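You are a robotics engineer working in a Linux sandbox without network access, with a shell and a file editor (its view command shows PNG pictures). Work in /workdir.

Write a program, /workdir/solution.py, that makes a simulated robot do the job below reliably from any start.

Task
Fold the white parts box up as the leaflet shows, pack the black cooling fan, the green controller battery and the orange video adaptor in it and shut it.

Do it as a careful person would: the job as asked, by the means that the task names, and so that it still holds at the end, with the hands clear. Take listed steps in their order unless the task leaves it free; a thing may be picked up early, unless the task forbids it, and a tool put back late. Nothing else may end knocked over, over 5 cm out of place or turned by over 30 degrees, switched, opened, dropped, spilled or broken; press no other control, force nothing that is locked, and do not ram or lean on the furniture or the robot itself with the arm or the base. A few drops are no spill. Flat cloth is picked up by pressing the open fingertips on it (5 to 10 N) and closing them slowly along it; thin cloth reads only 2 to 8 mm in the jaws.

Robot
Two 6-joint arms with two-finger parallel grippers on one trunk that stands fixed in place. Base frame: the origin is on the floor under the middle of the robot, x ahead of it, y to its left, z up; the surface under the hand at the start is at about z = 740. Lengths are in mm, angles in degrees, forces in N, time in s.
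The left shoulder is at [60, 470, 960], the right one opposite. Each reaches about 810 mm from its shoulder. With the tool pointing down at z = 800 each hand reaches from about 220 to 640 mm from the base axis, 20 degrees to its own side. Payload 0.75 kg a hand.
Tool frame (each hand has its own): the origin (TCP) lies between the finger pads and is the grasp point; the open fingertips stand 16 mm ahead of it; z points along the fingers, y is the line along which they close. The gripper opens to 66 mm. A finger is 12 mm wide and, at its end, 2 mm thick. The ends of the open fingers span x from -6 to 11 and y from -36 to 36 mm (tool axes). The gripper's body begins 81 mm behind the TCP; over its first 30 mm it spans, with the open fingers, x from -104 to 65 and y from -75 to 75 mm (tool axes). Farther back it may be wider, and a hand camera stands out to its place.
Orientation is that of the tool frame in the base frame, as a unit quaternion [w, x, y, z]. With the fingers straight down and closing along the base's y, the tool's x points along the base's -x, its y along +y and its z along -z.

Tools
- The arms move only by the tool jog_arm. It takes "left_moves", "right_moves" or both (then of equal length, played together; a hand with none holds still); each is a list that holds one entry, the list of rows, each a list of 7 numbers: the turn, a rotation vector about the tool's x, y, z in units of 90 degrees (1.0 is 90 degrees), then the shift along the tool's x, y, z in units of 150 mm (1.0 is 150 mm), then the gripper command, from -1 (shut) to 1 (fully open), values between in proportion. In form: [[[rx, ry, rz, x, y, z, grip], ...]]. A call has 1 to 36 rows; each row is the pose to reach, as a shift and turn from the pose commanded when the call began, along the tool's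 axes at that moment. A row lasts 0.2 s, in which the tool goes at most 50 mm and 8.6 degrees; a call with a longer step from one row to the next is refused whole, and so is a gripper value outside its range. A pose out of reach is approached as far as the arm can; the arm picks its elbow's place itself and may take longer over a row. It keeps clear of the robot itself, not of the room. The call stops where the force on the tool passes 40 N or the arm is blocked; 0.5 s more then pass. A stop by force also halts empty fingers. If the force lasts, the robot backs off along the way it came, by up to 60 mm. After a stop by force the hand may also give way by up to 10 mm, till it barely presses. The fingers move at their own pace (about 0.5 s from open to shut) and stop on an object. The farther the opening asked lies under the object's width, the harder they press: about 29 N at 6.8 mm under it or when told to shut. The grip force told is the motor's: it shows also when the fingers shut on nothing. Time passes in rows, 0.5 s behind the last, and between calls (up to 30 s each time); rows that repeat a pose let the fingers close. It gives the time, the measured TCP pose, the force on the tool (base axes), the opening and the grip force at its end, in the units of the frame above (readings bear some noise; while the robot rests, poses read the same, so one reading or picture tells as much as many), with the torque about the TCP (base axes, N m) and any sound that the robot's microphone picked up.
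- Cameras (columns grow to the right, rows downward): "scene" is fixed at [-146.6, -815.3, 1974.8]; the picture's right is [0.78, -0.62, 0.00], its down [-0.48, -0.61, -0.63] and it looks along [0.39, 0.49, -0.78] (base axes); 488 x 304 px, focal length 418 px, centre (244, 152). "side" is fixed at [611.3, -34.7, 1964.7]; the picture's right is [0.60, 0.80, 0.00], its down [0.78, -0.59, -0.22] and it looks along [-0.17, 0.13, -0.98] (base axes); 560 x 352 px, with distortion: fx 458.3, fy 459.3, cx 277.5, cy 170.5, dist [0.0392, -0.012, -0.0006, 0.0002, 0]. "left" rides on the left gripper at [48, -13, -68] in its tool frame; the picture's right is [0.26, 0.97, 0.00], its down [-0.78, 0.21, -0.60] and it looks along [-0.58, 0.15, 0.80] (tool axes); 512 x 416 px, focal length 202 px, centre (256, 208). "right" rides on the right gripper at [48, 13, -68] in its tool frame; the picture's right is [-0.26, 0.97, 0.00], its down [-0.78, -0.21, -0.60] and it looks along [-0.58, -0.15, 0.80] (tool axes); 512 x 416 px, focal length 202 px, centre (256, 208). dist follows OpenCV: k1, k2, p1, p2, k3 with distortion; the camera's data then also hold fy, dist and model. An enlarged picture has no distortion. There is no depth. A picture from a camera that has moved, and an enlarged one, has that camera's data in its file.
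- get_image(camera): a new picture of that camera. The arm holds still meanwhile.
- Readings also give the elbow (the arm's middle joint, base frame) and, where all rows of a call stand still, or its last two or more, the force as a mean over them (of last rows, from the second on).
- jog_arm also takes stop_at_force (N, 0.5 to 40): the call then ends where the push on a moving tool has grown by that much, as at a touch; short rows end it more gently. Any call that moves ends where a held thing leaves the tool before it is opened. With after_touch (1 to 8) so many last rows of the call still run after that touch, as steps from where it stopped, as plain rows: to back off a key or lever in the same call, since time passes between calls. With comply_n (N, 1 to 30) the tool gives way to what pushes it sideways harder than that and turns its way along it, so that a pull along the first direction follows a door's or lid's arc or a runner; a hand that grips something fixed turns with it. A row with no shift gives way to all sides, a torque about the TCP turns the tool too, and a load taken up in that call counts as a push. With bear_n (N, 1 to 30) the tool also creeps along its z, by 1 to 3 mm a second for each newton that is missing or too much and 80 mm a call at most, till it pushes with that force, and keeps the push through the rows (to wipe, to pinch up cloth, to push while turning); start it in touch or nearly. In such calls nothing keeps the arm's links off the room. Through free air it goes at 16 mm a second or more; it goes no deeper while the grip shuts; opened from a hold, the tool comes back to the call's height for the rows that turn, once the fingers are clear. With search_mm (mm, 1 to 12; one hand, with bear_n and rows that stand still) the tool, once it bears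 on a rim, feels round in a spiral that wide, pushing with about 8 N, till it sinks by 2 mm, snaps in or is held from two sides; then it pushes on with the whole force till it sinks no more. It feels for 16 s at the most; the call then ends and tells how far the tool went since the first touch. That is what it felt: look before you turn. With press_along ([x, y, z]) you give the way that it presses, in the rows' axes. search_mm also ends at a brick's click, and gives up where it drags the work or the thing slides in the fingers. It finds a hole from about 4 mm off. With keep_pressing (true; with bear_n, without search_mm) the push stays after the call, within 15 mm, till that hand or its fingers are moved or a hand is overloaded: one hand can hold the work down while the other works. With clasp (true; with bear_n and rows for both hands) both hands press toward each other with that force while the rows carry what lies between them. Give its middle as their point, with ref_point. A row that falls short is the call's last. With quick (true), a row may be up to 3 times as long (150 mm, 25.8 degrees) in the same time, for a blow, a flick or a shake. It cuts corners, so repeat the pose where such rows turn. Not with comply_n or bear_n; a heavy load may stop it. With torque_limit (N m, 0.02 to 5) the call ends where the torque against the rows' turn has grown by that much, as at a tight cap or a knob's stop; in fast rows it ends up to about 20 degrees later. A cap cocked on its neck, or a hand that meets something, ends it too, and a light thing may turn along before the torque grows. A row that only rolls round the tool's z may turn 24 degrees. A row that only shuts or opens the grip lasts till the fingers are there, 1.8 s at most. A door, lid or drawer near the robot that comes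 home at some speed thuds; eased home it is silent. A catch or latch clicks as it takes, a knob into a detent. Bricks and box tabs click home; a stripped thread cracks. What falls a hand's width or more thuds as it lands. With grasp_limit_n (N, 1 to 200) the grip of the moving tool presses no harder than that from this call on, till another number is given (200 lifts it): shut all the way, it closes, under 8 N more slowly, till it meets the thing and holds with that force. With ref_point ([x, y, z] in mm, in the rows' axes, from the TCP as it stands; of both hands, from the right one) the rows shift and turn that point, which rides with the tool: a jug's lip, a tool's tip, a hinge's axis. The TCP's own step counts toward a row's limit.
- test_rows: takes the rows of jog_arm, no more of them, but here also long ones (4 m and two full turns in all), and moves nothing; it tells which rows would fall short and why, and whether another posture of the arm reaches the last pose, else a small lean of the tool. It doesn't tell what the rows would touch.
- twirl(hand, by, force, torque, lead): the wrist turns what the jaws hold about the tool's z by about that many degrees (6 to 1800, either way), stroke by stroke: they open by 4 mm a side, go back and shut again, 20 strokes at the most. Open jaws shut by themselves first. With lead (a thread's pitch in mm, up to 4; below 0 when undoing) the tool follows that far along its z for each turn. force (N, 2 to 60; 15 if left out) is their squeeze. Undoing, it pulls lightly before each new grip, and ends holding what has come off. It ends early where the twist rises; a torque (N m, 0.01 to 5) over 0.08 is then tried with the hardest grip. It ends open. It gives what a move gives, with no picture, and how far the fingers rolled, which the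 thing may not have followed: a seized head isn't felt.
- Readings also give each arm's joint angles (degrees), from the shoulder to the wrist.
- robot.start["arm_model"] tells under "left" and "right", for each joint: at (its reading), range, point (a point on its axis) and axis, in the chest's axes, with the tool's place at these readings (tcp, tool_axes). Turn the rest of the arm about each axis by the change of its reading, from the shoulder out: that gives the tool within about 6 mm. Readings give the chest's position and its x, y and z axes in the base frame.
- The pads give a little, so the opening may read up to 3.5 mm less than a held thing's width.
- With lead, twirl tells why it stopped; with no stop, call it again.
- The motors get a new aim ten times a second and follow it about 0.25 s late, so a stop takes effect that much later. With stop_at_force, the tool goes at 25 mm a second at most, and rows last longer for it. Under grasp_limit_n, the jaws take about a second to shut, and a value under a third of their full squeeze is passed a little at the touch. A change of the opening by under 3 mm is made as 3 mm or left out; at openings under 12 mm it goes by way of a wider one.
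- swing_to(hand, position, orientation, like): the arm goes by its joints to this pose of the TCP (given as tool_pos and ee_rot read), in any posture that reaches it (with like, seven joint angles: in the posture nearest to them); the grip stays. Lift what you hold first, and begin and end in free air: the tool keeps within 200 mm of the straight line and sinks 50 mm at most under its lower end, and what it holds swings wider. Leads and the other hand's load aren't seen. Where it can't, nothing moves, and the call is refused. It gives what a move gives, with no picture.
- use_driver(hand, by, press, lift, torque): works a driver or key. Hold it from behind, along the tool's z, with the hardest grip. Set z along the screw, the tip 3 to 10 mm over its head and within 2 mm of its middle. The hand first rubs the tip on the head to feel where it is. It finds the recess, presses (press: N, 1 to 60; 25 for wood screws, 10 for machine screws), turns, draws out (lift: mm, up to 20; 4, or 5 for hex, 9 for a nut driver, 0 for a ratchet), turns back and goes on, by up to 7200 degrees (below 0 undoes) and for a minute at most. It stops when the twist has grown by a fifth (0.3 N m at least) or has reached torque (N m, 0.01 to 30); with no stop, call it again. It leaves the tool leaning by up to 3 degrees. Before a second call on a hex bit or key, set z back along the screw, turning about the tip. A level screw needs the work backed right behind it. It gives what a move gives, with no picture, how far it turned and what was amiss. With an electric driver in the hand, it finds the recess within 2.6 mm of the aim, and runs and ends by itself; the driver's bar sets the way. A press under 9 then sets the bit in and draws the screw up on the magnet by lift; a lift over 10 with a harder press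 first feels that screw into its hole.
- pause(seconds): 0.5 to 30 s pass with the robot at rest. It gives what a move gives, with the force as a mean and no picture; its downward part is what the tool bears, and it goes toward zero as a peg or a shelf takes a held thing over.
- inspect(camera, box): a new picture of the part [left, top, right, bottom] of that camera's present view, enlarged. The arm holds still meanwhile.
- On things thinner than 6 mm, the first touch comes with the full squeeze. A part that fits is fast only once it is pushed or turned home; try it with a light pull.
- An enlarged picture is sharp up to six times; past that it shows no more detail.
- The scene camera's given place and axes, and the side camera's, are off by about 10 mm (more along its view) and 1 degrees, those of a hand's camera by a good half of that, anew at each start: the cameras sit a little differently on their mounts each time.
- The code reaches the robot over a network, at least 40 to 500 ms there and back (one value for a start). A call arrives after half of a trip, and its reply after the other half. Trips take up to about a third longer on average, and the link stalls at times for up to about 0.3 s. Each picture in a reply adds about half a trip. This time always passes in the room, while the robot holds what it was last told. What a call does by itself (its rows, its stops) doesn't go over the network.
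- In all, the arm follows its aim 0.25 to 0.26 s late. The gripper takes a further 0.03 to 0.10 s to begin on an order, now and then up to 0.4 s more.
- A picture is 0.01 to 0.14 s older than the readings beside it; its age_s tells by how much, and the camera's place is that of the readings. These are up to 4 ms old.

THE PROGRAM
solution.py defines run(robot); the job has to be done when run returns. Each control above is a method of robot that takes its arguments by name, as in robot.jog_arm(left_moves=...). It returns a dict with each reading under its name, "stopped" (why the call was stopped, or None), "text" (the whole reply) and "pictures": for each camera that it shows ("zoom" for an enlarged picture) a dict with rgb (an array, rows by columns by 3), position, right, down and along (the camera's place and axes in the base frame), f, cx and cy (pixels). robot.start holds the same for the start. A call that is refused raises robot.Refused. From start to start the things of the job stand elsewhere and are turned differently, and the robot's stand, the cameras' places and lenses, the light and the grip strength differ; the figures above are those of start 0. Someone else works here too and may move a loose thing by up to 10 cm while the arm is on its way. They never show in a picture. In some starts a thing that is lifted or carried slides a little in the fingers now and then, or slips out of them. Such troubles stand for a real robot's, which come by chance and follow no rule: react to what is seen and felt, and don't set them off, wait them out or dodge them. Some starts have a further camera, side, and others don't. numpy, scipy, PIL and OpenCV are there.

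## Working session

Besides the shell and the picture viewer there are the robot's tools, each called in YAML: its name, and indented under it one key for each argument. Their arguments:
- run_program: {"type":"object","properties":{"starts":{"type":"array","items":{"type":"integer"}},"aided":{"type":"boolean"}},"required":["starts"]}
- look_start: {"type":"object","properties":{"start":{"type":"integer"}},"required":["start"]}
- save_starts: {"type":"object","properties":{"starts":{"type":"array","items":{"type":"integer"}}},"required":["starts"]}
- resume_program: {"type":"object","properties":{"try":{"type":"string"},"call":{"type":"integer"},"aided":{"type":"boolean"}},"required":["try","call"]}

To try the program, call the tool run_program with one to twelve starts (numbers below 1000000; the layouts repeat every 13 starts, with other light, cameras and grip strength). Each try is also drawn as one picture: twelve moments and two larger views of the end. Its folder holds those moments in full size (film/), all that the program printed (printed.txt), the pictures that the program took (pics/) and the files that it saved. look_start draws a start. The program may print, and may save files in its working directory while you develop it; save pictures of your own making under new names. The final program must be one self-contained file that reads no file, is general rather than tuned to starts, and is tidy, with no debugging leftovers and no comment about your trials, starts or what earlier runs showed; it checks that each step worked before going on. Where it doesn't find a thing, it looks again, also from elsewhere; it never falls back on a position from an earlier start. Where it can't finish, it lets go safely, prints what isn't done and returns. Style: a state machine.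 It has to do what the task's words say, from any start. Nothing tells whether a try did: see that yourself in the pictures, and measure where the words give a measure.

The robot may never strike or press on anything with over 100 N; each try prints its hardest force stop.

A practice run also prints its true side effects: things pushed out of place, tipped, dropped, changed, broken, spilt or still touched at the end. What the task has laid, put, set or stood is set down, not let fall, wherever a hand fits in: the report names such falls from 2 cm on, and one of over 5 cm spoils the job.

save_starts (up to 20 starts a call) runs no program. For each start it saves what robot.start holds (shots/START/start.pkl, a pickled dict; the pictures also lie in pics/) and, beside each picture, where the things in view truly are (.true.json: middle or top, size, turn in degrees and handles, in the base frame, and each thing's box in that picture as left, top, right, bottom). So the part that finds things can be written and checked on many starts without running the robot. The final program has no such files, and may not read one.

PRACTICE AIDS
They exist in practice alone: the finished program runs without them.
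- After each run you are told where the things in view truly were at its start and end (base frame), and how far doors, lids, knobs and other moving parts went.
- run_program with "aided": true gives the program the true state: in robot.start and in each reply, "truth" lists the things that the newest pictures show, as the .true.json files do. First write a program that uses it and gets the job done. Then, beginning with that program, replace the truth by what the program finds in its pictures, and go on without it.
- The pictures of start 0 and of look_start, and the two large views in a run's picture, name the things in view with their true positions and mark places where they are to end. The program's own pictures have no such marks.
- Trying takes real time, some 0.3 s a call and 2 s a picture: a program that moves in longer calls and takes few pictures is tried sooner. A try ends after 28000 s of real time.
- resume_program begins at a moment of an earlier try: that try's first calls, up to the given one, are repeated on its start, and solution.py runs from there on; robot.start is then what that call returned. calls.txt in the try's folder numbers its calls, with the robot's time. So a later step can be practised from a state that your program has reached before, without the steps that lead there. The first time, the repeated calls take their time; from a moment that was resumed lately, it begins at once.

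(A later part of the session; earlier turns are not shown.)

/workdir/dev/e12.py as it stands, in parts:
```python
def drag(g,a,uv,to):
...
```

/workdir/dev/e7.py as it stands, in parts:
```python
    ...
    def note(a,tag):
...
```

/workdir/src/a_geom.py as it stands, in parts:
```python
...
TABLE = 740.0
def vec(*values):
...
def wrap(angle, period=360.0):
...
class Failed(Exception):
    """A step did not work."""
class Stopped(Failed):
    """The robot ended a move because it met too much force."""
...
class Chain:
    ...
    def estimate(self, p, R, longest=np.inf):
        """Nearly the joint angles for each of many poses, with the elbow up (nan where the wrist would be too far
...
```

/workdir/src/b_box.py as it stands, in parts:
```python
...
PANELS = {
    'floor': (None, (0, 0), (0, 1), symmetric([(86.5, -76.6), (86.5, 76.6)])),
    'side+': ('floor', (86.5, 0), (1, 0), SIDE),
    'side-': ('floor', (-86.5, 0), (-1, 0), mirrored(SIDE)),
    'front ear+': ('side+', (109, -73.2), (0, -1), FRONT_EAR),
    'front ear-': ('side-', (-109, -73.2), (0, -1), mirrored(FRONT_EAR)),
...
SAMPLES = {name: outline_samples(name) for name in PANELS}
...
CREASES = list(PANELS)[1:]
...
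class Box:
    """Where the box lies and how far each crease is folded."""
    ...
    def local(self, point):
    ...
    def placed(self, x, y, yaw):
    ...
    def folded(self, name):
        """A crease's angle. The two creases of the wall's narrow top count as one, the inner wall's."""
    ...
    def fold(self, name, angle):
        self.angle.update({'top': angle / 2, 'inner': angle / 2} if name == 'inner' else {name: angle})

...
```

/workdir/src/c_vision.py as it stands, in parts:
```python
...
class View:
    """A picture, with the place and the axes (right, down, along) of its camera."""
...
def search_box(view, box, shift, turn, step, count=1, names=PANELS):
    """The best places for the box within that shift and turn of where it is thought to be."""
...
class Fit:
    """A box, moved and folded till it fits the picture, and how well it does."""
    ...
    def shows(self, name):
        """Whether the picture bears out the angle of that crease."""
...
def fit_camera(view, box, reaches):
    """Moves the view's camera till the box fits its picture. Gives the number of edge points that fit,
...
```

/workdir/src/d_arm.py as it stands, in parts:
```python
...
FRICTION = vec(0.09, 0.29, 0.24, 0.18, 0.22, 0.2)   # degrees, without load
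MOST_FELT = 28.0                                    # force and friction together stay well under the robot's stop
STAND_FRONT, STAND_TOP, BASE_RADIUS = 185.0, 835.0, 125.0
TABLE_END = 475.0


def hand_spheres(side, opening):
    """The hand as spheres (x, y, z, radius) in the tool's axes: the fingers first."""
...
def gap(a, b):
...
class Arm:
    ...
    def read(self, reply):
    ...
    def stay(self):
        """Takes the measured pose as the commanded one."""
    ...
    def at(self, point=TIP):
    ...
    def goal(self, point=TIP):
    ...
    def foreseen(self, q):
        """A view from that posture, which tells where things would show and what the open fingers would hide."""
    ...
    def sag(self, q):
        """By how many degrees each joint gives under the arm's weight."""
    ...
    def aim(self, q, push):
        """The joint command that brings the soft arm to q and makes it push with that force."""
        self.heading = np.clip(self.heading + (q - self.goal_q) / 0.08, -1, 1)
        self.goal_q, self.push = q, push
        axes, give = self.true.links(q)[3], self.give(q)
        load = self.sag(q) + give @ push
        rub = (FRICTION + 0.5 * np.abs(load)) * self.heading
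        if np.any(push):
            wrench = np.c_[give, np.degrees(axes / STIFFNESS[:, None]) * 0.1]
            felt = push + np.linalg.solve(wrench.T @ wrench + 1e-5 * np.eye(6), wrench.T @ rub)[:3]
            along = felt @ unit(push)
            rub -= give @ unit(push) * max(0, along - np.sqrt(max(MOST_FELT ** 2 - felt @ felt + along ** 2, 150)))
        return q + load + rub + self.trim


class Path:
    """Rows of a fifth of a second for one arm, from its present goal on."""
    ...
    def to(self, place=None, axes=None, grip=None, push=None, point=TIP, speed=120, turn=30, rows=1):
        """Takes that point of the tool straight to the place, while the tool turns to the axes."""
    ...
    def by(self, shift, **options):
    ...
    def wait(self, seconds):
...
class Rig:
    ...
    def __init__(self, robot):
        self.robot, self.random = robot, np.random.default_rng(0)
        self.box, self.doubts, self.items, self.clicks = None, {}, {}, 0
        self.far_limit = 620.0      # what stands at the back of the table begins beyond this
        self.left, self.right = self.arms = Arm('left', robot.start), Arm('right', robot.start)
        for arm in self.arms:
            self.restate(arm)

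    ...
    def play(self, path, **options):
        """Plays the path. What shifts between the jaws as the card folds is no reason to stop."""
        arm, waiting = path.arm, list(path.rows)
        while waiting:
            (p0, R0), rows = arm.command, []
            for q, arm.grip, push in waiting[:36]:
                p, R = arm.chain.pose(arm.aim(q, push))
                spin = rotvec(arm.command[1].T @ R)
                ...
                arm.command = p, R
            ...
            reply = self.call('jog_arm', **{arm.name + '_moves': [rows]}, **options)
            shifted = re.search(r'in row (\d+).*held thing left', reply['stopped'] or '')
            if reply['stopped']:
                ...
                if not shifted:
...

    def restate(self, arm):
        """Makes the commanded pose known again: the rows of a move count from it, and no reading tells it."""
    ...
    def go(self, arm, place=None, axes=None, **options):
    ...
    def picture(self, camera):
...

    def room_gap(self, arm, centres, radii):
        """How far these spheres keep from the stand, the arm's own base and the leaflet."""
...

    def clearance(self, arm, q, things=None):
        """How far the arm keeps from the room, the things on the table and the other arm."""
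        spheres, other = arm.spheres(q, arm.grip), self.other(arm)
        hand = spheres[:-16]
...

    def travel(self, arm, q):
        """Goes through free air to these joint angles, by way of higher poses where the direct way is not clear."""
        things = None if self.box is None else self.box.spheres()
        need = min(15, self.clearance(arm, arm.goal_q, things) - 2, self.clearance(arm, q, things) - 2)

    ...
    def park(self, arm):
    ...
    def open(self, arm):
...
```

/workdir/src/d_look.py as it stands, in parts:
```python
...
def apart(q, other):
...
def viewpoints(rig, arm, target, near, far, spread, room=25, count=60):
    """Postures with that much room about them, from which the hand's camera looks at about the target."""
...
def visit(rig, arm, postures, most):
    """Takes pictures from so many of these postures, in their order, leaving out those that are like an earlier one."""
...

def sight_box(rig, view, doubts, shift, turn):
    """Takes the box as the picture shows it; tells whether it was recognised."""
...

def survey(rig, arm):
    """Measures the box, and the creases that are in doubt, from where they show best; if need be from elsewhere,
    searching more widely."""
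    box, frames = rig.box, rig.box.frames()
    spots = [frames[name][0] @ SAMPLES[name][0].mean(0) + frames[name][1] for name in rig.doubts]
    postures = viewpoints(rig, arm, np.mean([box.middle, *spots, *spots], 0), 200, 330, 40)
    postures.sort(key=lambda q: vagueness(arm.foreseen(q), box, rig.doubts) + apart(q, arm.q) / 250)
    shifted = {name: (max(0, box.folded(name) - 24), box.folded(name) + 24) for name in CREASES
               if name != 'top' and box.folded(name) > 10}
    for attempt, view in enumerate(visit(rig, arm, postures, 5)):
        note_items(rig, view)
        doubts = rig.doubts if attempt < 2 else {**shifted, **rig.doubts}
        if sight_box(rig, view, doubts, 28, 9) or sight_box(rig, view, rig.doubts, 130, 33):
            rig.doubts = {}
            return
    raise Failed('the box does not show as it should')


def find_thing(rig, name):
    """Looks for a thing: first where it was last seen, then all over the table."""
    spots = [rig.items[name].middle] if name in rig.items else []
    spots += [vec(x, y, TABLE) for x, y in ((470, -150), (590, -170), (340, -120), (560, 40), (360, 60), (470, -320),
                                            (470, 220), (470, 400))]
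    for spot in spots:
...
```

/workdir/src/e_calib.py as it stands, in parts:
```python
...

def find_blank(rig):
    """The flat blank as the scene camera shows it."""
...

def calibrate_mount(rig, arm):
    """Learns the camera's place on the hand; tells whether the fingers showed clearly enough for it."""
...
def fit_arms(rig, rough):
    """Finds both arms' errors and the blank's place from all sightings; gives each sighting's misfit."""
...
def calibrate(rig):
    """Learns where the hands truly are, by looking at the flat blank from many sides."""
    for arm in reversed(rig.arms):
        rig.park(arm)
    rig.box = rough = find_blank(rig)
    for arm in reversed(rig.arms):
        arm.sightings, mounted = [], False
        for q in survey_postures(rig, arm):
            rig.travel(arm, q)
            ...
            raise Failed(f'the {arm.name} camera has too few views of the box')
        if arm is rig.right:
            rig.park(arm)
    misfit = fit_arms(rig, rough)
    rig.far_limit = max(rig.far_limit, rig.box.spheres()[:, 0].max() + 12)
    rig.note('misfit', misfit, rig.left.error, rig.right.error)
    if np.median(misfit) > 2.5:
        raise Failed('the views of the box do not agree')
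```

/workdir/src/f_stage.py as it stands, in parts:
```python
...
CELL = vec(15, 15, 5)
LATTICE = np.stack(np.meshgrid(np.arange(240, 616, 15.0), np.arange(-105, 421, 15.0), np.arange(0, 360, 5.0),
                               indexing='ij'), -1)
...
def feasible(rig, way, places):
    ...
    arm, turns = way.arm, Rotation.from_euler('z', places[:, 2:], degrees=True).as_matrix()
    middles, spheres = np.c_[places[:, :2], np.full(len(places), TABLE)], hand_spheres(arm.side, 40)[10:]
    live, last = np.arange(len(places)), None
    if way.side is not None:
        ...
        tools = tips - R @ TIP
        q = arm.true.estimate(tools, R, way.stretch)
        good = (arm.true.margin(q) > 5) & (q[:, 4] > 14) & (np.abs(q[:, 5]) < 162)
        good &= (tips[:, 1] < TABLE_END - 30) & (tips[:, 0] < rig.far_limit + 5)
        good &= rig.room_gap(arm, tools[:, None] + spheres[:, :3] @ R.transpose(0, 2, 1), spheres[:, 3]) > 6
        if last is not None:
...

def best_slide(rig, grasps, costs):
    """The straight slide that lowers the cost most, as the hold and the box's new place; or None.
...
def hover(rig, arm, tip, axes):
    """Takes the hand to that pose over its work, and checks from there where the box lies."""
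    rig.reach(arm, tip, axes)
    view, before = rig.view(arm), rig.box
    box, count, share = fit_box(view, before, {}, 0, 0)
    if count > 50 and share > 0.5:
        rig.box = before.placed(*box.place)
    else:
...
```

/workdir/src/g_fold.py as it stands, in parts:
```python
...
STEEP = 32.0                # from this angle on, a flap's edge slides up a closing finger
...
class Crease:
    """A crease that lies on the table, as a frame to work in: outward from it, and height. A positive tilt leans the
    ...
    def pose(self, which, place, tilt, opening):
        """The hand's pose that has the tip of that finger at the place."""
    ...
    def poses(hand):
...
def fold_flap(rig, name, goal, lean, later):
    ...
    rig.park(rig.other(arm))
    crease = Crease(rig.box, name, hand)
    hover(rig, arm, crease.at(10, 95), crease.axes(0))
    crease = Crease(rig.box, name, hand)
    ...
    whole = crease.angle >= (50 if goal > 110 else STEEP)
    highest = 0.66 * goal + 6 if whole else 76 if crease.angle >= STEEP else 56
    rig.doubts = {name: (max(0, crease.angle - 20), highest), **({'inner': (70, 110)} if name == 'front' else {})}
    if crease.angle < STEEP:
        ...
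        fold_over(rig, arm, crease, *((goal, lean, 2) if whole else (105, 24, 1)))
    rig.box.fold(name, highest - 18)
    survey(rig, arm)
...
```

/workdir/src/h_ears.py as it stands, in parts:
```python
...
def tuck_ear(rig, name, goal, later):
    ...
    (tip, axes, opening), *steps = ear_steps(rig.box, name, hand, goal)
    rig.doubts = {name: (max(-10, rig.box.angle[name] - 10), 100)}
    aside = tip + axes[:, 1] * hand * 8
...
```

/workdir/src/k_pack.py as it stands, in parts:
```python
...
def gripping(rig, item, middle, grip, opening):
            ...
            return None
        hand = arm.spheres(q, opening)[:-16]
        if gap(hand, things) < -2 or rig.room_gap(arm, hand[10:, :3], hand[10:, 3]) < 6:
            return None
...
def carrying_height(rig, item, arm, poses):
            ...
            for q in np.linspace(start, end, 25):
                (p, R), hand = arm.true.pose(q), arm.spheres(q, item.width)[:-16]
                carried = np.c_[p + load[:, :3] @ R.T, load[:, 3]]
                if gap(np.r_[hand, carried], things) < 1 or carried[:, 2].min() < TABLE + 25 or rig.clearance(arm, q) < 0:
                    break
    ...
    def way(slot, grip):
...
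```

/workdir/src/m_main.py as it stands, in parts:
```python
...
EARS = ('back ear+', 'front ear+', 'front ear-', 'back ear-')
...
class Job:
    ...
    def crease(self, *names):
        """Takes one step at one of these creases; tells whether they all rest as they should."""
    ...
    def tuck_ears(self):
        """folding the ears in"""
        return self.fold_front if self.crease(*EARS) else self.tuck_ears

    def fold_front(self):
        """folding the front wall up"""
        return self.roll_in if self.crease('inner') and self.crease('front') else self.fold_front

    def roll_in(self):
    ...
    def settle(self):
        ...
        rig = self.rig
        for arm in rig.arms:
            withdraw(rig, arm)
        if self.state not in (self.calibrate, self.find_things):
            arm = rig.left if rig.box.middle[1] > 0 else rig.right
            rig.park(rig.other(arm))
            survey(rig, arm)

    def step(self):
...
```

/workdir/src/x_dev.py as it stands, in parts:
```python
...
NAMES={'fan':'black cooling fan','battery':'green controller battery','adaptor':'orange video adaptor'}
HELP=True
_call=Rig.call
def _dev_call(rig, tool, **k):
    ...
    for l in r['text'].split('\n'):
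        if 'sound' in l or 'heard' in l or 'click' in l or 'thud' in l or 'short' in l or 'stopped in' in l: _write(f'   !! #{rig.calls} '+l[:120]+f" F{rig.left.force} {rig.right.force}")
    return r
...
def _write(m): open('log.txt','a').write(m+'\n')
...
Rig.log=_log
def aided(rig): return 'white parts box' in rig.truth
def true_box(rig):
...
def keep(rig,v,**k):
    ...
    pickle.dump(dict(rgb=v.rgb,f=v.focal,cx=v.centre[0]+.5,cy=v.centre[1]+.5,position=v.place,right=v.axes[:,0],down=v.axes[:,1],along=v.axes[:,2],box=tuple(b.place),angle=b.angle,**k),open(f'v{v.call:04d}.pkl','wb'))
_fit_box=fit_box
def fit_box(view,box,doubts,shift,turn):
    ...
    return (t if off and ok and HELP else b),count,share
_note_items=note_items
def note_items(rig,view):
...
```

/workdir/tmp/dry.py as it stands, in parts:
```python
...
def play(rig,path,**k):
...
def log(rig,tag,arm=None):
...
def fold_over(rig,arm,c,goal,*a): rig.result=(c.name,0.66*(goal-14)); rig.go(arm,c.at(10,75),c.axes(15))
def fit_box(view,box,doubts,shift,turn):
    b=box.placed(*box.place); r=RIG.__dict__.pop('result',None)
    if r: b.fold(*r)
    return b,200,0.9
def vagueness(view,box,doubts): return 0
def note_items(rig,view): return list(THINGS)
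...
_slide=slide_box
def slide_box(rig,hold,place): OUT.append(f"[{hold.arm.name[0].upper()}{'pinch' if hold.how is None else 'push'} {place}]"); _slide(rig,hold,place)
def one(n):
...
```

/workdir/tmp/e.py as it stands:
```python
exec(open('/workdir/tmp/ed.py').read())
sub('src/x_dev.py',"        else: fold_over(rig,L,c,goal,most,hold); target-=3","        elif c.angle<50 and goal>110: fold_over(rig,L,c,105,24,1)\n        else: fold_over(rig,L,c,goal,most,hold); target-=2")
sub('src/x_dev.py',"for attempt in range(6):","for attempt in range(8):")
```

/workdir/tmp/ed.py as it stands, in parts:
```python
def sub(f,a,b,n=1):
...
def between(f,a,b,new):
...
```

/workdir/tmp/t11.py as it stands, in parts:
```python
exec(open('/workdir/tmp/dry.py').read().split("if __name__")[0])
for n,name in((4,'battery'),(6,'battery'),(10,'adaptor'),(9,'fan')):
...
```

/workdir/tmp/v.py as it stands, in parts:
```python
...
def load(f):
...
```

```bash
cd /workdir; python3 - <<'E'
exec(open('tmp/ed.py').read())
# arm
sub('src/d_arm.py','''        load = self.sag(q) + give @ push
        rub = (FRICTION + 0.5 * np.abs(load)) * self.heading''','''        sag, bend = self.sag(q), give @ push
        rub = (FRICTION + np.abs(0.5 * sag + 0.2 * bend)) * self.heading''')
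sub('src/d_arm.py','along ** 2, 150)))\n        return q + load + rub + self.trim','along ** 2, 200)))\n        return q + sag + bend + rub + self.trim')
sub('src/d_arm.py','MOST_FELT = 28.0 ','MOST_FELT = 30.0 ')
sub('src/d_arm.py','STAND_FRONT, STAND_TOP, BASE_RADIUS = 185.0, 835.0, 125.0\nTABLE_END = 475.0\n','''STAND_FRONT, STAND_TOP, BASE_RADIUS = 187.0, 840.0, 120.0
TABLE_END = 475.0
GUARD = np.array([(0, 0, -19, 35), (0, 32, -73, 32), (0, -32, -73, 32), (-75, 0, -113, 29)])    # kept off the robot
''')
between('src/d_arm.py','    def room_gap(','    def travel(','''    def room_gap(self, arm, p, R):
        """How far the hand, in each of these poses, keeps from the stand, the arm's own base and the leaflet."""
        spheres, shoulder = np.r_[GUARD, hand_spheres(arm.side, 40)[10:]], arm.true.points[1]
        x, y, z = np.moveaxis(p[..., None, :] + spheres[:, :3] @ np.swapaxes(R, -1, -2), -1, 0)
        robot = np.minimum(np.hypot(np.maximum(x - STAND_FRONT, 0), np.maximum(z - STAND_TOP, 0)),
                           np.hypot(x - shoulder[0], y - shoulder[1]) - BASE_RADIUS) - spheres[:, 3]
        leaflet = self.far_limit + 0.35 * (z - TABLE) - x - spheres[:, 3]
        return np.minimum(robot.min(-1) - 6, leaflet[..., len(GUARD):].min(-1))

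    def clearance(self, arm, q, things=None):
        """How far the arm keeps from the room, the things on the table and the other arm."""
        spheres, other = arm.spheres(q, arm.grip), self.other(arm)
        hand = spheres[:-16]
        gaps = [(hand[:, 2] - hand[:, 3]).min() - TABLE - 18, self.room_gap(arm, *arm.true.pose(q)),
                gap(spheres, other.spheres(other.goal_q, other.grip)) - 15]
        return min(gaps + ([] if things is None else [gap(hand, things)]))

''')
sub('src/d_arm.py','''        things = None if self.box is None else self.box.spheres()
''','''        things = self.box.spheres()
''')
sub('src/d_arm.py','''    def clearance(self, arm, q, things=None):''','''    def clearance(self, arm, q, things):''')
sub('src/d_arm.py','''        gaps = [(hand[:, 2] - hand[:, 3]).min() - TABLE - 18, self.room_gap(arm, *arm.true.pose(q)),
                gap(spheres, other.spheres(other.goal_q, other.grip)) - 15]
        return min(gaps + ([] if things is None else [gap(hand, things)]))''','''        return min((hand[:, 2] - hand[:, 3]).min() - TABLE - 18, self.room_gap(arm, *arm.true.pose(q)),
                   gap(spheres, other.spheres(other.goal_q, other.grip)) - 15, gap(hand, things))''')
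sub('src/k_pack.py','''                (p, R), hand = arm.true.pose(q), arm.spheres(q, item.width)[:-16]
                carried = np.c_[p + load[:, :3] @ R.T, load[:, 3]]
                if gap(np.r_[hand, carried], things) < 1 or carried[:, 2].min() < TABLE + 25 or rig.clearance(arm, q) < 0:''','''                p, R = arm.true.pose(q)
                carried = np.c_[p + load[:, :3] @ R.T, load[:, 3]]
                if gap(carried, things) < 1 or carried[:, 2].min() < TABLE + 25 or rig.clearance(arm, q, things, item.width) < 0:''')
sub('src/d_arm.py','def clearance(self, arm, q, things):','def clearance(self, arm, q, things, opening=None):')
sub('src/d_arm.py','spheres, other = arm.spheres(q, arm.grip), self.other(arm)','spheres, other = arm.spheres(q, opening or arm.grip), self.other(arm)')
sub('src/k_pack.py','''        hand = arm.spheres(q, opening)[:-16]
        if gap(hand, things) < -2 or rig.room_gap(arm, hand[10:, :3], hand[10:, 3]) < 6:''','''        if gap(arm.spheres(q, opening)[:-16], things) < -2 or rig.room_gap(arm, *arm.true.pose(q)) < 6:''')
sub('src/d_arm.py','self.box, self.doubts, self.items, self.clicks = None, {}, {}, 0\n','self.box, self.doubts, self.items, self.clicks = Box(440, 120, 0), {}, {}, 0\n        self.caution = 0.0          # more room to plan for, once the robot has found a pose out of reach\n')
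between('src/d_arm.py',"            shifted = re.search(r'in row",'    def restate(','''            shifted = re.search(r'in row (\\d+).*held thing left', reply['stopped'] or '')
            short = max(map(float, re.findall(r'short by ([\\d.]+) mm', reply['text'])), default=0)
            if reply['stopped']:
                self.restate(self.other(arm))
                self.go(self.other(arm))
            if reply['stopped'] or 'out of reach' in reply['text']:
                self.restate(arm)
            if reply['stopped'] and not shifted:
                arm.stay()
                raise Stopped(reply['stopped'])
            if short > 8:
                arm.stay()
                self.caution = min(self.caution + 5, 15)
                raise Failed('a pose was out of reach')
            waiting = waiting[max(1, int(shifted[1]) - 1) if shifted else 36:]

''')
# stage
sub('src/f_stage.py','np.arange(-105, 421, 15.0)','np.arange(-105, 466, 15.0)')
sub('src/f_stage.py',"middles, spheres = np.c_[places[:, :2], np.full(len(places), TABLE)], hand_spheres(arm.side, 40)[10:]\n    live, last = np.arange(len(places)), None","middles, live, last = np.c_[places[:, :2], np.full(len(places), TABLE)], np.arange(len(places)), None")
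sub('src/f_stage.py',"q = arm.true.estimate(tools, R, way.stretch)","q = arm.true.estimate(tools, R, way.stretch - rig.caution / 3)")
sub('src/f_stage.py','''        good &= (tips[:, 1] < TABLE_END - 30) & (tips[:, 0] < rig.far_limit + 5)
        good &= rig.room_gap(arm, tools[:, None] + spheres[:, :3] @ R.transpose(0, 2, 1), spheres[:, 3]) > 6''','''        good &= ((tips[:, 1] < TABLE_END - 30) | (tip[2] > 15)) & (tips[:, 0] < rig.far_limit + 5)
        good &= rig.room_gap(arm, tools, R) > 6 + rig.caution''')
between('src/f_stage.py','def slide_box(','def best_slide(','''def skim(rig, arm, end):
    """Feels for the table, and takes the fingertips to that place just over it, so that they do not drag."""
    rig.go(arm, push=-7 * Z, rows=2)
    start = arm.goal() + Z * np.clip((arm.at() - arm.goal())[2] + 1.2, -2, 5)
    rig.go(arm, start, push=np.zeros(3), rows=2)
    for place in np.linspace(start, vec(*end[:2], start[2]), 2 + int(np.linalg.norm(end - start) / 12))[1:]:
        arm.trim = arm.trim + 0.6 * (arm.goal_q - arm.q)
        rig.go(arm, place, speed=35)


def slide_box(rig, hold, place):
    arm, (tip, axes), start, end = hold.arm, hold.poses[0], rig.box, rig.box.placed(*place)
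    rig.park(rig.other(arm))
    if hold.how is None:
        hover(rig, arm, start.at(*tip) + Z * 50, start.axes @ axes)
        rig.play(Path(arm).to(grip=38).to(rig.box.at(*tip), speed=80).to(grip=0, rows=2).wait(0.4).by(Z * 2), grasp_limit_n=200)
        path = Path(arm).to(end.at(*tip) + Z * 2, end.axes @ axes, speed=70, turn=15).wait(0.2)
        path.to(end.at(*tip), grip=30, rows=3).wait(0.4)
        rig.doubts = {name: (end.angle[name] - 4, 92) for name in ('side+', 'side-') if tip[0] * PANELS[name][1][0] > 0}
    else:
        behind = start.at(*tip - 10 * hold.how)
        hover(rig, arm, behind + Z * 50, start.axes @ axes)
        rig.play(Path(arm).to(grip=54).to(behind + Z * 5, speed=80).to(behind, speed=25))
        skim(rig, arm, end.at(*tip + 3 * hold.how))
        path = Path(arm).by(end.axes @ hold.how * -8, rows=2)
    rig.box = end
    rig.play(path.by(Z * 50))
    survey(rig, arm)


''')
sub('src/f_stage.py','''    view, before = rig.view(arm), rig.box
    box, count, share = fit_box(view, before, {}, 0, 0)
    if count > 50 and share > 0.5:
        rig.box = before.placed(*box.place)''','''    before = rig.box
    fit = fit_box(rig.view(arm), before, {}, 0, 0)
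    if fit.count > 50 and fit.share > 0.66:
        rig.box = before.placed(*fit.box.place)''')
# look
between('src/d_look.py','def sight_box(','def find_thing(','''def survey(rig, arm):
    """Measures the box, and the creases that are in doubt, from where they show best; if need be from elsewhere."""
    visited = []
    for attempt in range(5):
        box, frames = rig.box, rig.box.frames()
        spots = [frames[name][0] @ SAMPLES[name][0].mean(0) + frames[name][1] for name in rig.doubts]
        postures = viewpoints(rig, arm, np.mean([box.middle, *spots, *spots], 0), 200 + 25 * attempt, 330 + 25 * attempt, 40)
        postures = [q for q in postures if all(apart(q, other) > 30 for other in visited)]
        postures.sort(key=lambda q: vagueness(arm.foreseen(q), box, rig.doubts) + apart(q, arm.q) / 250)
        for view in itertools.islice(visit(rig, arm, postures, 4), 1):
            visited.append(arm.q)
            fit = recognise_box(view, box, rig.doubts)
            if fit.count > 90 and fit.share > 0.62:
                rig.box = fit.box
            note_items(rig, view)
            if fit.count > 90 and fit.share > 0.75 - 0.03 * attempt:
                rig.doubts = {name: limits for name, limits in rig.doubts.items() if attempt < 2 and not fit.shows(name)}
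                if not rig.doubts:
                    return
    raise Failed('the box does not show as it should')


''')
# box
sub('src/b_box.py',"""        self.angle.update({'top': angle / 2, 'inner': angle / 2} if name == 'inner' else {name: angle})""","""        if name == 'inner':
            self.angle['top'] = np.interp(angle, (0, 60, 76, 100, 178), (0, 3, 10, 42, 79))
        self.angle[name] = angle - self.angle['top'] * (name == 'inner')""")
# calibration
between('src/e_calib.py','def find_blank(','def calibrate_mount(','''def overviews(rig):
    """Pictures that may show the blank: from the fixed camera, also with the arms elsewhere, and from the hands."""
    yield View(rig.picture('scene'))
    for arm, y in ((rig.right, 50), (rig.left, 230)):
        rig.park(rig.other(arm))
        yield View(rig.picture('scene'))
        yield from visit(rig, arm, viewpoints(rig, arm, vec(440, y, TABLE), 340, 430, 30), 3)


def find_blank(rig):
    """About where the flat blank lies."""
    for view in overviews(rig):
        box = search_box(view, search_box(view, Box(440, 120, 0), 360, 180, 15)[0], 15, 6, 4)[0]
        count, share, _ = fit_camera(view, box, (5, 3, 2, 2))
        if count > 220 and share > 0.75:
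            return box
    raise Failed('the flat box does not show')


''')
sub('src/e_calib.py','''    for arm in reversed(rig.arms):
        rig.park(arm)
    rig.box = rough = find_blank(rig)
    for arm in reversed(rig.arms):
        arm.sightings, mounted = [], False
''','''    for arm in rig.arms:
        arm.sightings, arm.error, arm.true = [], np.zeros(18), arm.chain
    rig.box = rough = find_blank(rig)
    for arm in reversed(rig.arms):
        rig.park(rig.other(arm))
        mounted = False
''')
sub('src/e_calib.py','''        if arm is rig.right:
            rig.park(arm)
    misfit = fit_arms(rig, rough)
''','''    misfit, place = fit_arms(rig, rough), rig.box.place
''')
sub('src/e_calib.py','''    if np.median(misfit) > 2.5:''','''    rig.park(rig.left)
    survey(rig, rig.right)
    if np.percentile(misfit, 80) > 2.5 or np.abs(rig.box.place - place).max() > 5:''')
# folds
sub('src/g_fold.py',"""    crease = Crease(rig.box, name, hand)
    rig.log(""","""    crease = Crease(rig.box.placed(*rig.box.place), name, hand)
    rig.log(""")
sub('src/g_fold.py',"""**({'inner': (70, 110)} if name == 'front' else {})}""","""**({'inner': rig.box.folded('inner') + vec(-8, 10)} if name == 'front' else {})}""")
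sub('src/g_fold.py',"highest = 0.66 * goal + 6 if whole else 76 if crease.angle >= STEEP else 56","highest = 0.66 * goal + 6 if whole else 76")
sub('src/g_fold.py',"rig.box.fold(name, highest - 18)","rig.box.fold(name, highest - 18 if crease.angle >= STEEP else crease.angle + 20)")
sub('src/h_ears.py',"rig.doubts = {name: (max(-10, rig.box.angle[name] - 10), 100)}","rig.doubts = {PANELS[name][0]: (58, 92), name: (max(-10, rig.box.angle[name] - 10), 100)}")
sub('src/m_main.py','''        return self.fold_front if self.crease(*EARS) else self.tuck_ears

    def fold_front(self):
        """folding the front wall up"""
        return self.roll_in if self.crease('inner') and self.crease('front') else self.fold_front
''','''        return self.crease_inner if self.crease(*EARS) else self.tuck_ears

    def crease_inner(self):
        """creasing the inner wall"""
        return self.fold_front if self.rig.box.angle['front'] > 10 or self.crease('inner') else self.crease_inner

    def fold_front(self):
        """folding the front wall up"""
        return self.roll_in if self.crease('front') else self.fold_front
''')
# dev
between('src/x_dev.py','_fit_box=fit_box','_note_items=note_items','''_fit_box=fit_box; _recognise=recognise_box
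def report(F,view,box,doubts,wide):
    rig=RIG[0]; b=F.box; m=f"  see #{view.call}{'' if wide else ' hov'} n{F.count} {F.share:.2f} "; un=[n for n in doubts if not F.shows(n)]
    ok=F.count>(90 if wide else 50) and F.share>(0.72 if wide else 0.66) and not un
    if wide: keep(rig,view,guess=(tuple(box.place),dict(box.angle)),doubts=dict(doubts),search=(28,9))
    if not aided(rig): rig.note(m,b.place,*[f'{n}={b.folded(n):.0f}' for n in doubts],'' if ok else f'REJECTED {un}'); return F
    t=true_box(rig); d=t.local(b.middle)[:2]; dy=wrap(b.yaw-t.yaw); da={n:b.folded(n)-t.folded(n) for n in CREASES if n!='top'}
    off=np.linalg.norm(d)>5 or abs(dy)>2.5 or (wide and max(map(abs,da.values()))>9)
    rig.note(m+f'd{d} {dy:.1f}',*[f'{n}={t.folded(n):.0f}{v:+.0f}' for n,v in da.items() if n in doubts or (wide and abs(v)>4)],'WRONG' if off and ok else '' if ok else f'REJECTED {un}')
    if off and ok and HELP: F.box=t
    return F
def fit_box(view,box,doubts,shift,turn):
    F=_fit_box(view,box,doubts,shift,turn); return F if shift else report(F,view,box,doubts,False)
def recognise_box(view,box,doubts): return report(_recognise(view,box,doubts),view,box,doubts,True)
''')
sub('src/x_dev.py','HELP=True','HELP=False')
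sub('src/x_dev.py',"def aided(rig): return 'white parts box' in rig.truth","def aided(rig): return 'white parts box' in rig.truth and rig.box.place[0]!=440")
sub('src/x_dev.py',"if 'sound' in l or 'heard' in l or 'click' in l or 'thud' in l or 'short' in l or 'stopped in' in l: _write(f'   !! #{rig.calls} '+l[:120]","if 'sound' in l or 'heard' in l or 'click' in l or 'thud' in l or 'short' in l or 'stopped in' in l: _write(f'   !! #{rig.calls} '+re.sub('the commanded pose.*|, approached as far as the arm can|\\\\(the readings.*','',l)[:130]")
sub('tmp/dry.py','''def fit_box(view,box,doubts,shift,turn):
    b=box.placed(*box.place); r=RIG.__dict__.pop('result',None)
    if r: b.fold(*r)
    return b,200,0.9''','''def fit_box(view,box,doubts,*a):
    b=box.placed(*box.place); r=RIG.__dict__.pop('result',None)
    if r: b.fold(*r)
    f=Fit.__new__(Fit); f.box,f.count,f.share=b,200,0.9; f.shows=lambda n:True; return f
recognise_box=fit_box''')
E
grep -n "room_gap\|clearance(" src/*.py | cut -c1-170; OMP_NUM_THREADS=1 python3 tmp/dry.py | cut -c1-700
```

```text
src/d_arm.py:252:    def room_gap(self, arm, p, R):
src/d_arm.py:261:    def clearance(self, arm, q, things, opening=None):
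src/d_arm.py:265:        return min((hand[:, 2] - hand[:, 3]).min() - TABLE - 18, self.room_gap(arm, *arm.true.pose(q)),
src/d_arm.py:271:        need = min(15, self.clearance(arm, arm.goal_q, things) - 2, self.clearance(arm, q, things) - 2)
src/d_arm.py:280:            if all(arm.true.margin(b) > 1 and self.clearance(arm, a + (b - a) * share, things) >= need
src/d_look.py:21:        if len(found) < count and rig.clearance(arm, q, things) > room:
src/f_stage.py:34:        good &= rig.room_gap(arm, tools, R) > 6 + rig.caution
src/k_pack.py:32:        if gap(arm.spheres(q, opening)[:-16], things) < -2 or rig.room_gap(arm, *arm.true.pose(q)) < 6:
src/k_pack.py:79:                if gap(carried, things) < 1 or carried[:, 2].min() < TABLE + 25 or rig.clearance(arm, q, things, item.width) < 0:
0: 13s carry battery L lean 40 skew 0 lift 26 to [ 330. -110.]; [Lpinch [390. 225. -15.]]; carry fan R lean 0 skew 0 lift 26 to [ 330. -250.]; [Lpinch [390.  75.   5.]]; roll R (-1, -30); [Lpinch [390.  75. -10.]]; raise (-1, 1) -1; [Lpinch [345.  30.   5.]]; carry battery R lean 20 skew 0 lift 58 to [305.  58.]; carry adaptor R lean 20 skew 0 lift 110 to [379.  64.]; carry fan R lean 0 skew 0 lift 58 to [348.   1.]; shut; DONE
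1: 17s carry adaptor R lean 30 skew 0 lift 26 to [ 330. -280.]; [Rpush [432. 180.   8.]]; [Lpinch [405. 210.  10.]]; [Lpinch [390. 210. -20.]]; [Lpinch [390.  75.   5.]]; roll R (-1, -30); [Lpinch [390.  75. -10.]]; raise (-1, 1) -1; [Lpinch [390. -15.  -5.]]; carry battery R lean 0 skew 0 lift 58 to [356.  19.]; carry adaptor R lean 20 skew 0 lift 58 to [430.  13.]; carry fan R lean 0 skew 0 lift 58 to [387. -44.]; shut; DONE
2: 23s [Rpush [544. 300. 177.]]; [Lpush [495. 302. 177.]]; [Lpinch [450. 300. 195.]]; [Lpinch [405. 330. 195.]]; [Lpinch [405. 285. 205.]]; carry fan R lean 0 skew 0 lift 26 to [ 330. -250.]; [Lpinch [405. 255. 170.]]; roll L (1, 0); [Lpinch [360. 360. 195.]]; [Lpinch [360.  30. 360.]]; raise (-1, 1) -1; carry battery R lean 20 skew 0 lift 110 to [323.  61.]; carry adaptor R lean 20 skew 0 lift 58 to [397.  61.]; carry fan R lean 0 skew 0 lift 58 to [360.   1.]; shut; DONE
3: 15s carry adaptor L lean 30 skew 0 lift 26 to [ 345. -140.]; [Lpinch [420. 195. -10.]]; [Lpinch [390. 225. -20.]]; [Lpinch [390.  75.   0.]]; roll R (-1, -30); [Lpinch [435.  30.  -5.]]; raise (-1, 1) -1; [Lpinch [405.  15. -30.]]; carry battery R lean 20 skew 0 lift 110 to [388.  60.]; carry adaptor R lean 20 skew 0 lift 58 to [453.  23.]; carry fan R lean 0 skew 0 lift 58 to [390. -10.]; [Lpinch [405.  15.  -5.]]; shut; DONE
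4: 12s carry battery R lean 30 skew 40 lift 26 to [ 315. -295.]; [Lpinch [375. 240. 180.]]; roll L (1, 0); [Lpinch [360. 360. 195.]]; [Lpinch [315.  30. 285.]]; [Lpinch [345.  30. 355.]]; raise (-1, 1) -1; carry battery R lean 20 skew 0 lift 58 to [311.  64.]; carry adaptor R lean 20 skew 0 lift 58 to [385.  58.]; carry fan R lean 0 skew 0 lift 58 to [342.   1.]; shut; DONE
5: 12s [Lpinch [420. 195. -10.]]; [Lpinch [390. 225. -20.]]; [Lpinch [390.  75.   5.]]; roll R (-1, -30); [Lpinch [390.  75. -10.]]; raise (-1, 1) -1; [Lpinch [390. -15.  -5.]]; carry battery R lean 0 skew 0 lift 58 to [356.  19.]; carry adaptor R lean 20 skew 0 lift 58 to [430.  13.]; carry fan R lean 0 skew 0 lift 58 to [387. -44.]; shut; DONE
6: 10s carry battery R lean 40 skew 15 lift 26 to [ 330. -250.]; carry fan L lean 30 skew 0 lift 26 to [ 330. -110.]; [Lpinch [435.  60.  10.]]; roll R (-1, -30); [Lpinch [360.  30.   0.]]; raise (-1, 1) -1; carry battery R lean 20 skew 0 lift 58 to [323.  61.]; carry adaptor R lean 20 skew 0 lift 58 to [397.  61.]; carry fan R lean 0 skew 0 lift 58 to [360.   1.]; shut; DONE
7: 15s [Lpush [407. 185. -20.]]; [Lpinch [375. 180.  -5.]]; [Lpinch [375. 240. -10.]]; [Lpinch [375.  75.   5.]]; roll R (-1, -15); [Lpinch [375.  75. -15.]]; raise (-1, 1) -1; [Lpinch [360.  30.   0.]]; carry battery R lean 20 skew 0 lift 58 to [323.  61.]; carry adaptor R lean 20 skew 0 lift 58 to [397.  61.]; carry fan R lean 0 skew 0 lift 58 to [360.   1.]; shut; DONE
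8: 10s [Lpinch [420. 195. -10.]]; [Lpinch [390. 225. -20.]]; [Lpinch [375.  30. -15.]]; roll R (-1, 0); [Lpinch [360.  30.   0.]]; raise (-1, 1) -1; carry battery R lean 20 skew 0 lift 58 to [323.  61.]; carry adaptor R lean 20 skew 0 lift 58 to [397.  61.]; carry fan R lean 0 skew 0 lift 58 to [360.   1.]; shut; DONE
9: 18s carry fan R lean 40 skew 15 lift 58 to [ 330. -250.]; [Lpush [407. 204. 166.]]; [Lpinch [405. 255. 165.]]; roll L (1, 0); [Lpinch [360. 360. 195.]]; [Lpinch [360.  15. 360.]]; raise (-1, 1) -1; carry battery R lean 20 skew 0 lift 110 to [323.  46.]; carry adaptor R lean 20 skew 0 lift 58 to [397.  46.]; carry fan R lean 0 skew 0 lift 58 to [360. -14.]; shut; DONE
10: 18s carry adaptor R lean 40 skew 28 lift 26 to [ 330. -250.]; [Lpush [421. 190.  15.]]; [Lpinch [420. 210. -30.]]; [Lpinch [420.  60.   5.]]; roll R (-1, -30); [Lpinch [375.  30.   0.]]; raise (-1, 1) -1; [Lpinch [360.  15.   0.]]; carry battery R lean 40 skew 28 lift 26 to [ 330. -160.]; carry battery R lean 20 skew 0 lift 110 to [323.  46.]; carry adaptor R lean 20 skew 0 lift 58 to [397.  46.]; carry fan R lean 0 skew 0 lift 58 to [360. -14.]; shut; DONE
11: 12s [Lpinch [405. 285. 190.]]; [Lpinch [405. 255. 170.]]; roll L (1, 0); [Lpinch [360. 360. 195.]]; [Lpinch [300.  60. 280.]]; [Lpinch [345.  30. 355.]]; raise (-1, 1) -1; carry battery R lean 20 skew 0 lift 58 to [311.  64.]; carry adaptor R lean 20 skew 0 lift 58 to [385.  58.]; carry fan R lean 0 skew 0 lift 58 to [342.   1.]; shut; DONE
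12: 15s [Lpinch [435. 330. 195.]]; [Lpinch [435. 315. 180.]]; [Lpinch [435. 270. 195.]]; carry battery R lean 0 skew 0 lift 26 to [ 330. -250.]; [Lpinch [435. 255. 160.]]; roll L (1, 0); [Lpinch [360. 360. 195.]]; [Lpinch [330.  30. 360.]]; raise (1, 1) -1; carry battery R lean 20 skew 0 lift 58 to [293.  61.]; carry adaptor R lean 20 skew 0 lift 58 to [367.  61.]; carry fan R lean 0 skew 0 lift 58 to [330.   1.]; shut; DONE
```

```bash
cd /workdir && ls && wc -l src/*.py && cat dev/mk.sh && cat dev/none.py && cat tmp/l.sh
```

```text
__pycache__
cal
dev
old
pics
runs
shots
solution.py
src
start0
tmp
   160 src/a_geom.py
   197 src/b_box.py
   315 src/c_vision.py
   301 src/d_arm.py
    84 src/d_look.py
   122 src/e_calib.py
   249 src/f_stage.py
   222 src/g_fold.py
    65 src/h_ears.py
   146 src/i_front.py
   132 src/j_lid.py
   179 src/k_pack.py
   176 src/m_main.py
   117 src/x_dev.py
  2465 total
#!/bin/bash
cd /workdir; cat src/[a-x]_*.py "$@" > solution.py; python3 -m py_compile solution.py

#!/bin/bash
# l.sh [grep pattern] : logs of the newest run (all its starts)
cd /workdir; n=${N:-$(ls runs | tail -1 | cut -d_ -f1)}; for d in runs/${n}_start${S:-*}; do echo "== $d"; grep -E -- "${1:-.}" $d/log.txt | tail -${T:-200} | sed -e 's/  */ /g; s/\[ /[/g' | cut -c1-${W:-260}; tail -3 $d/printed.txt | cut -c1-300; done
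```

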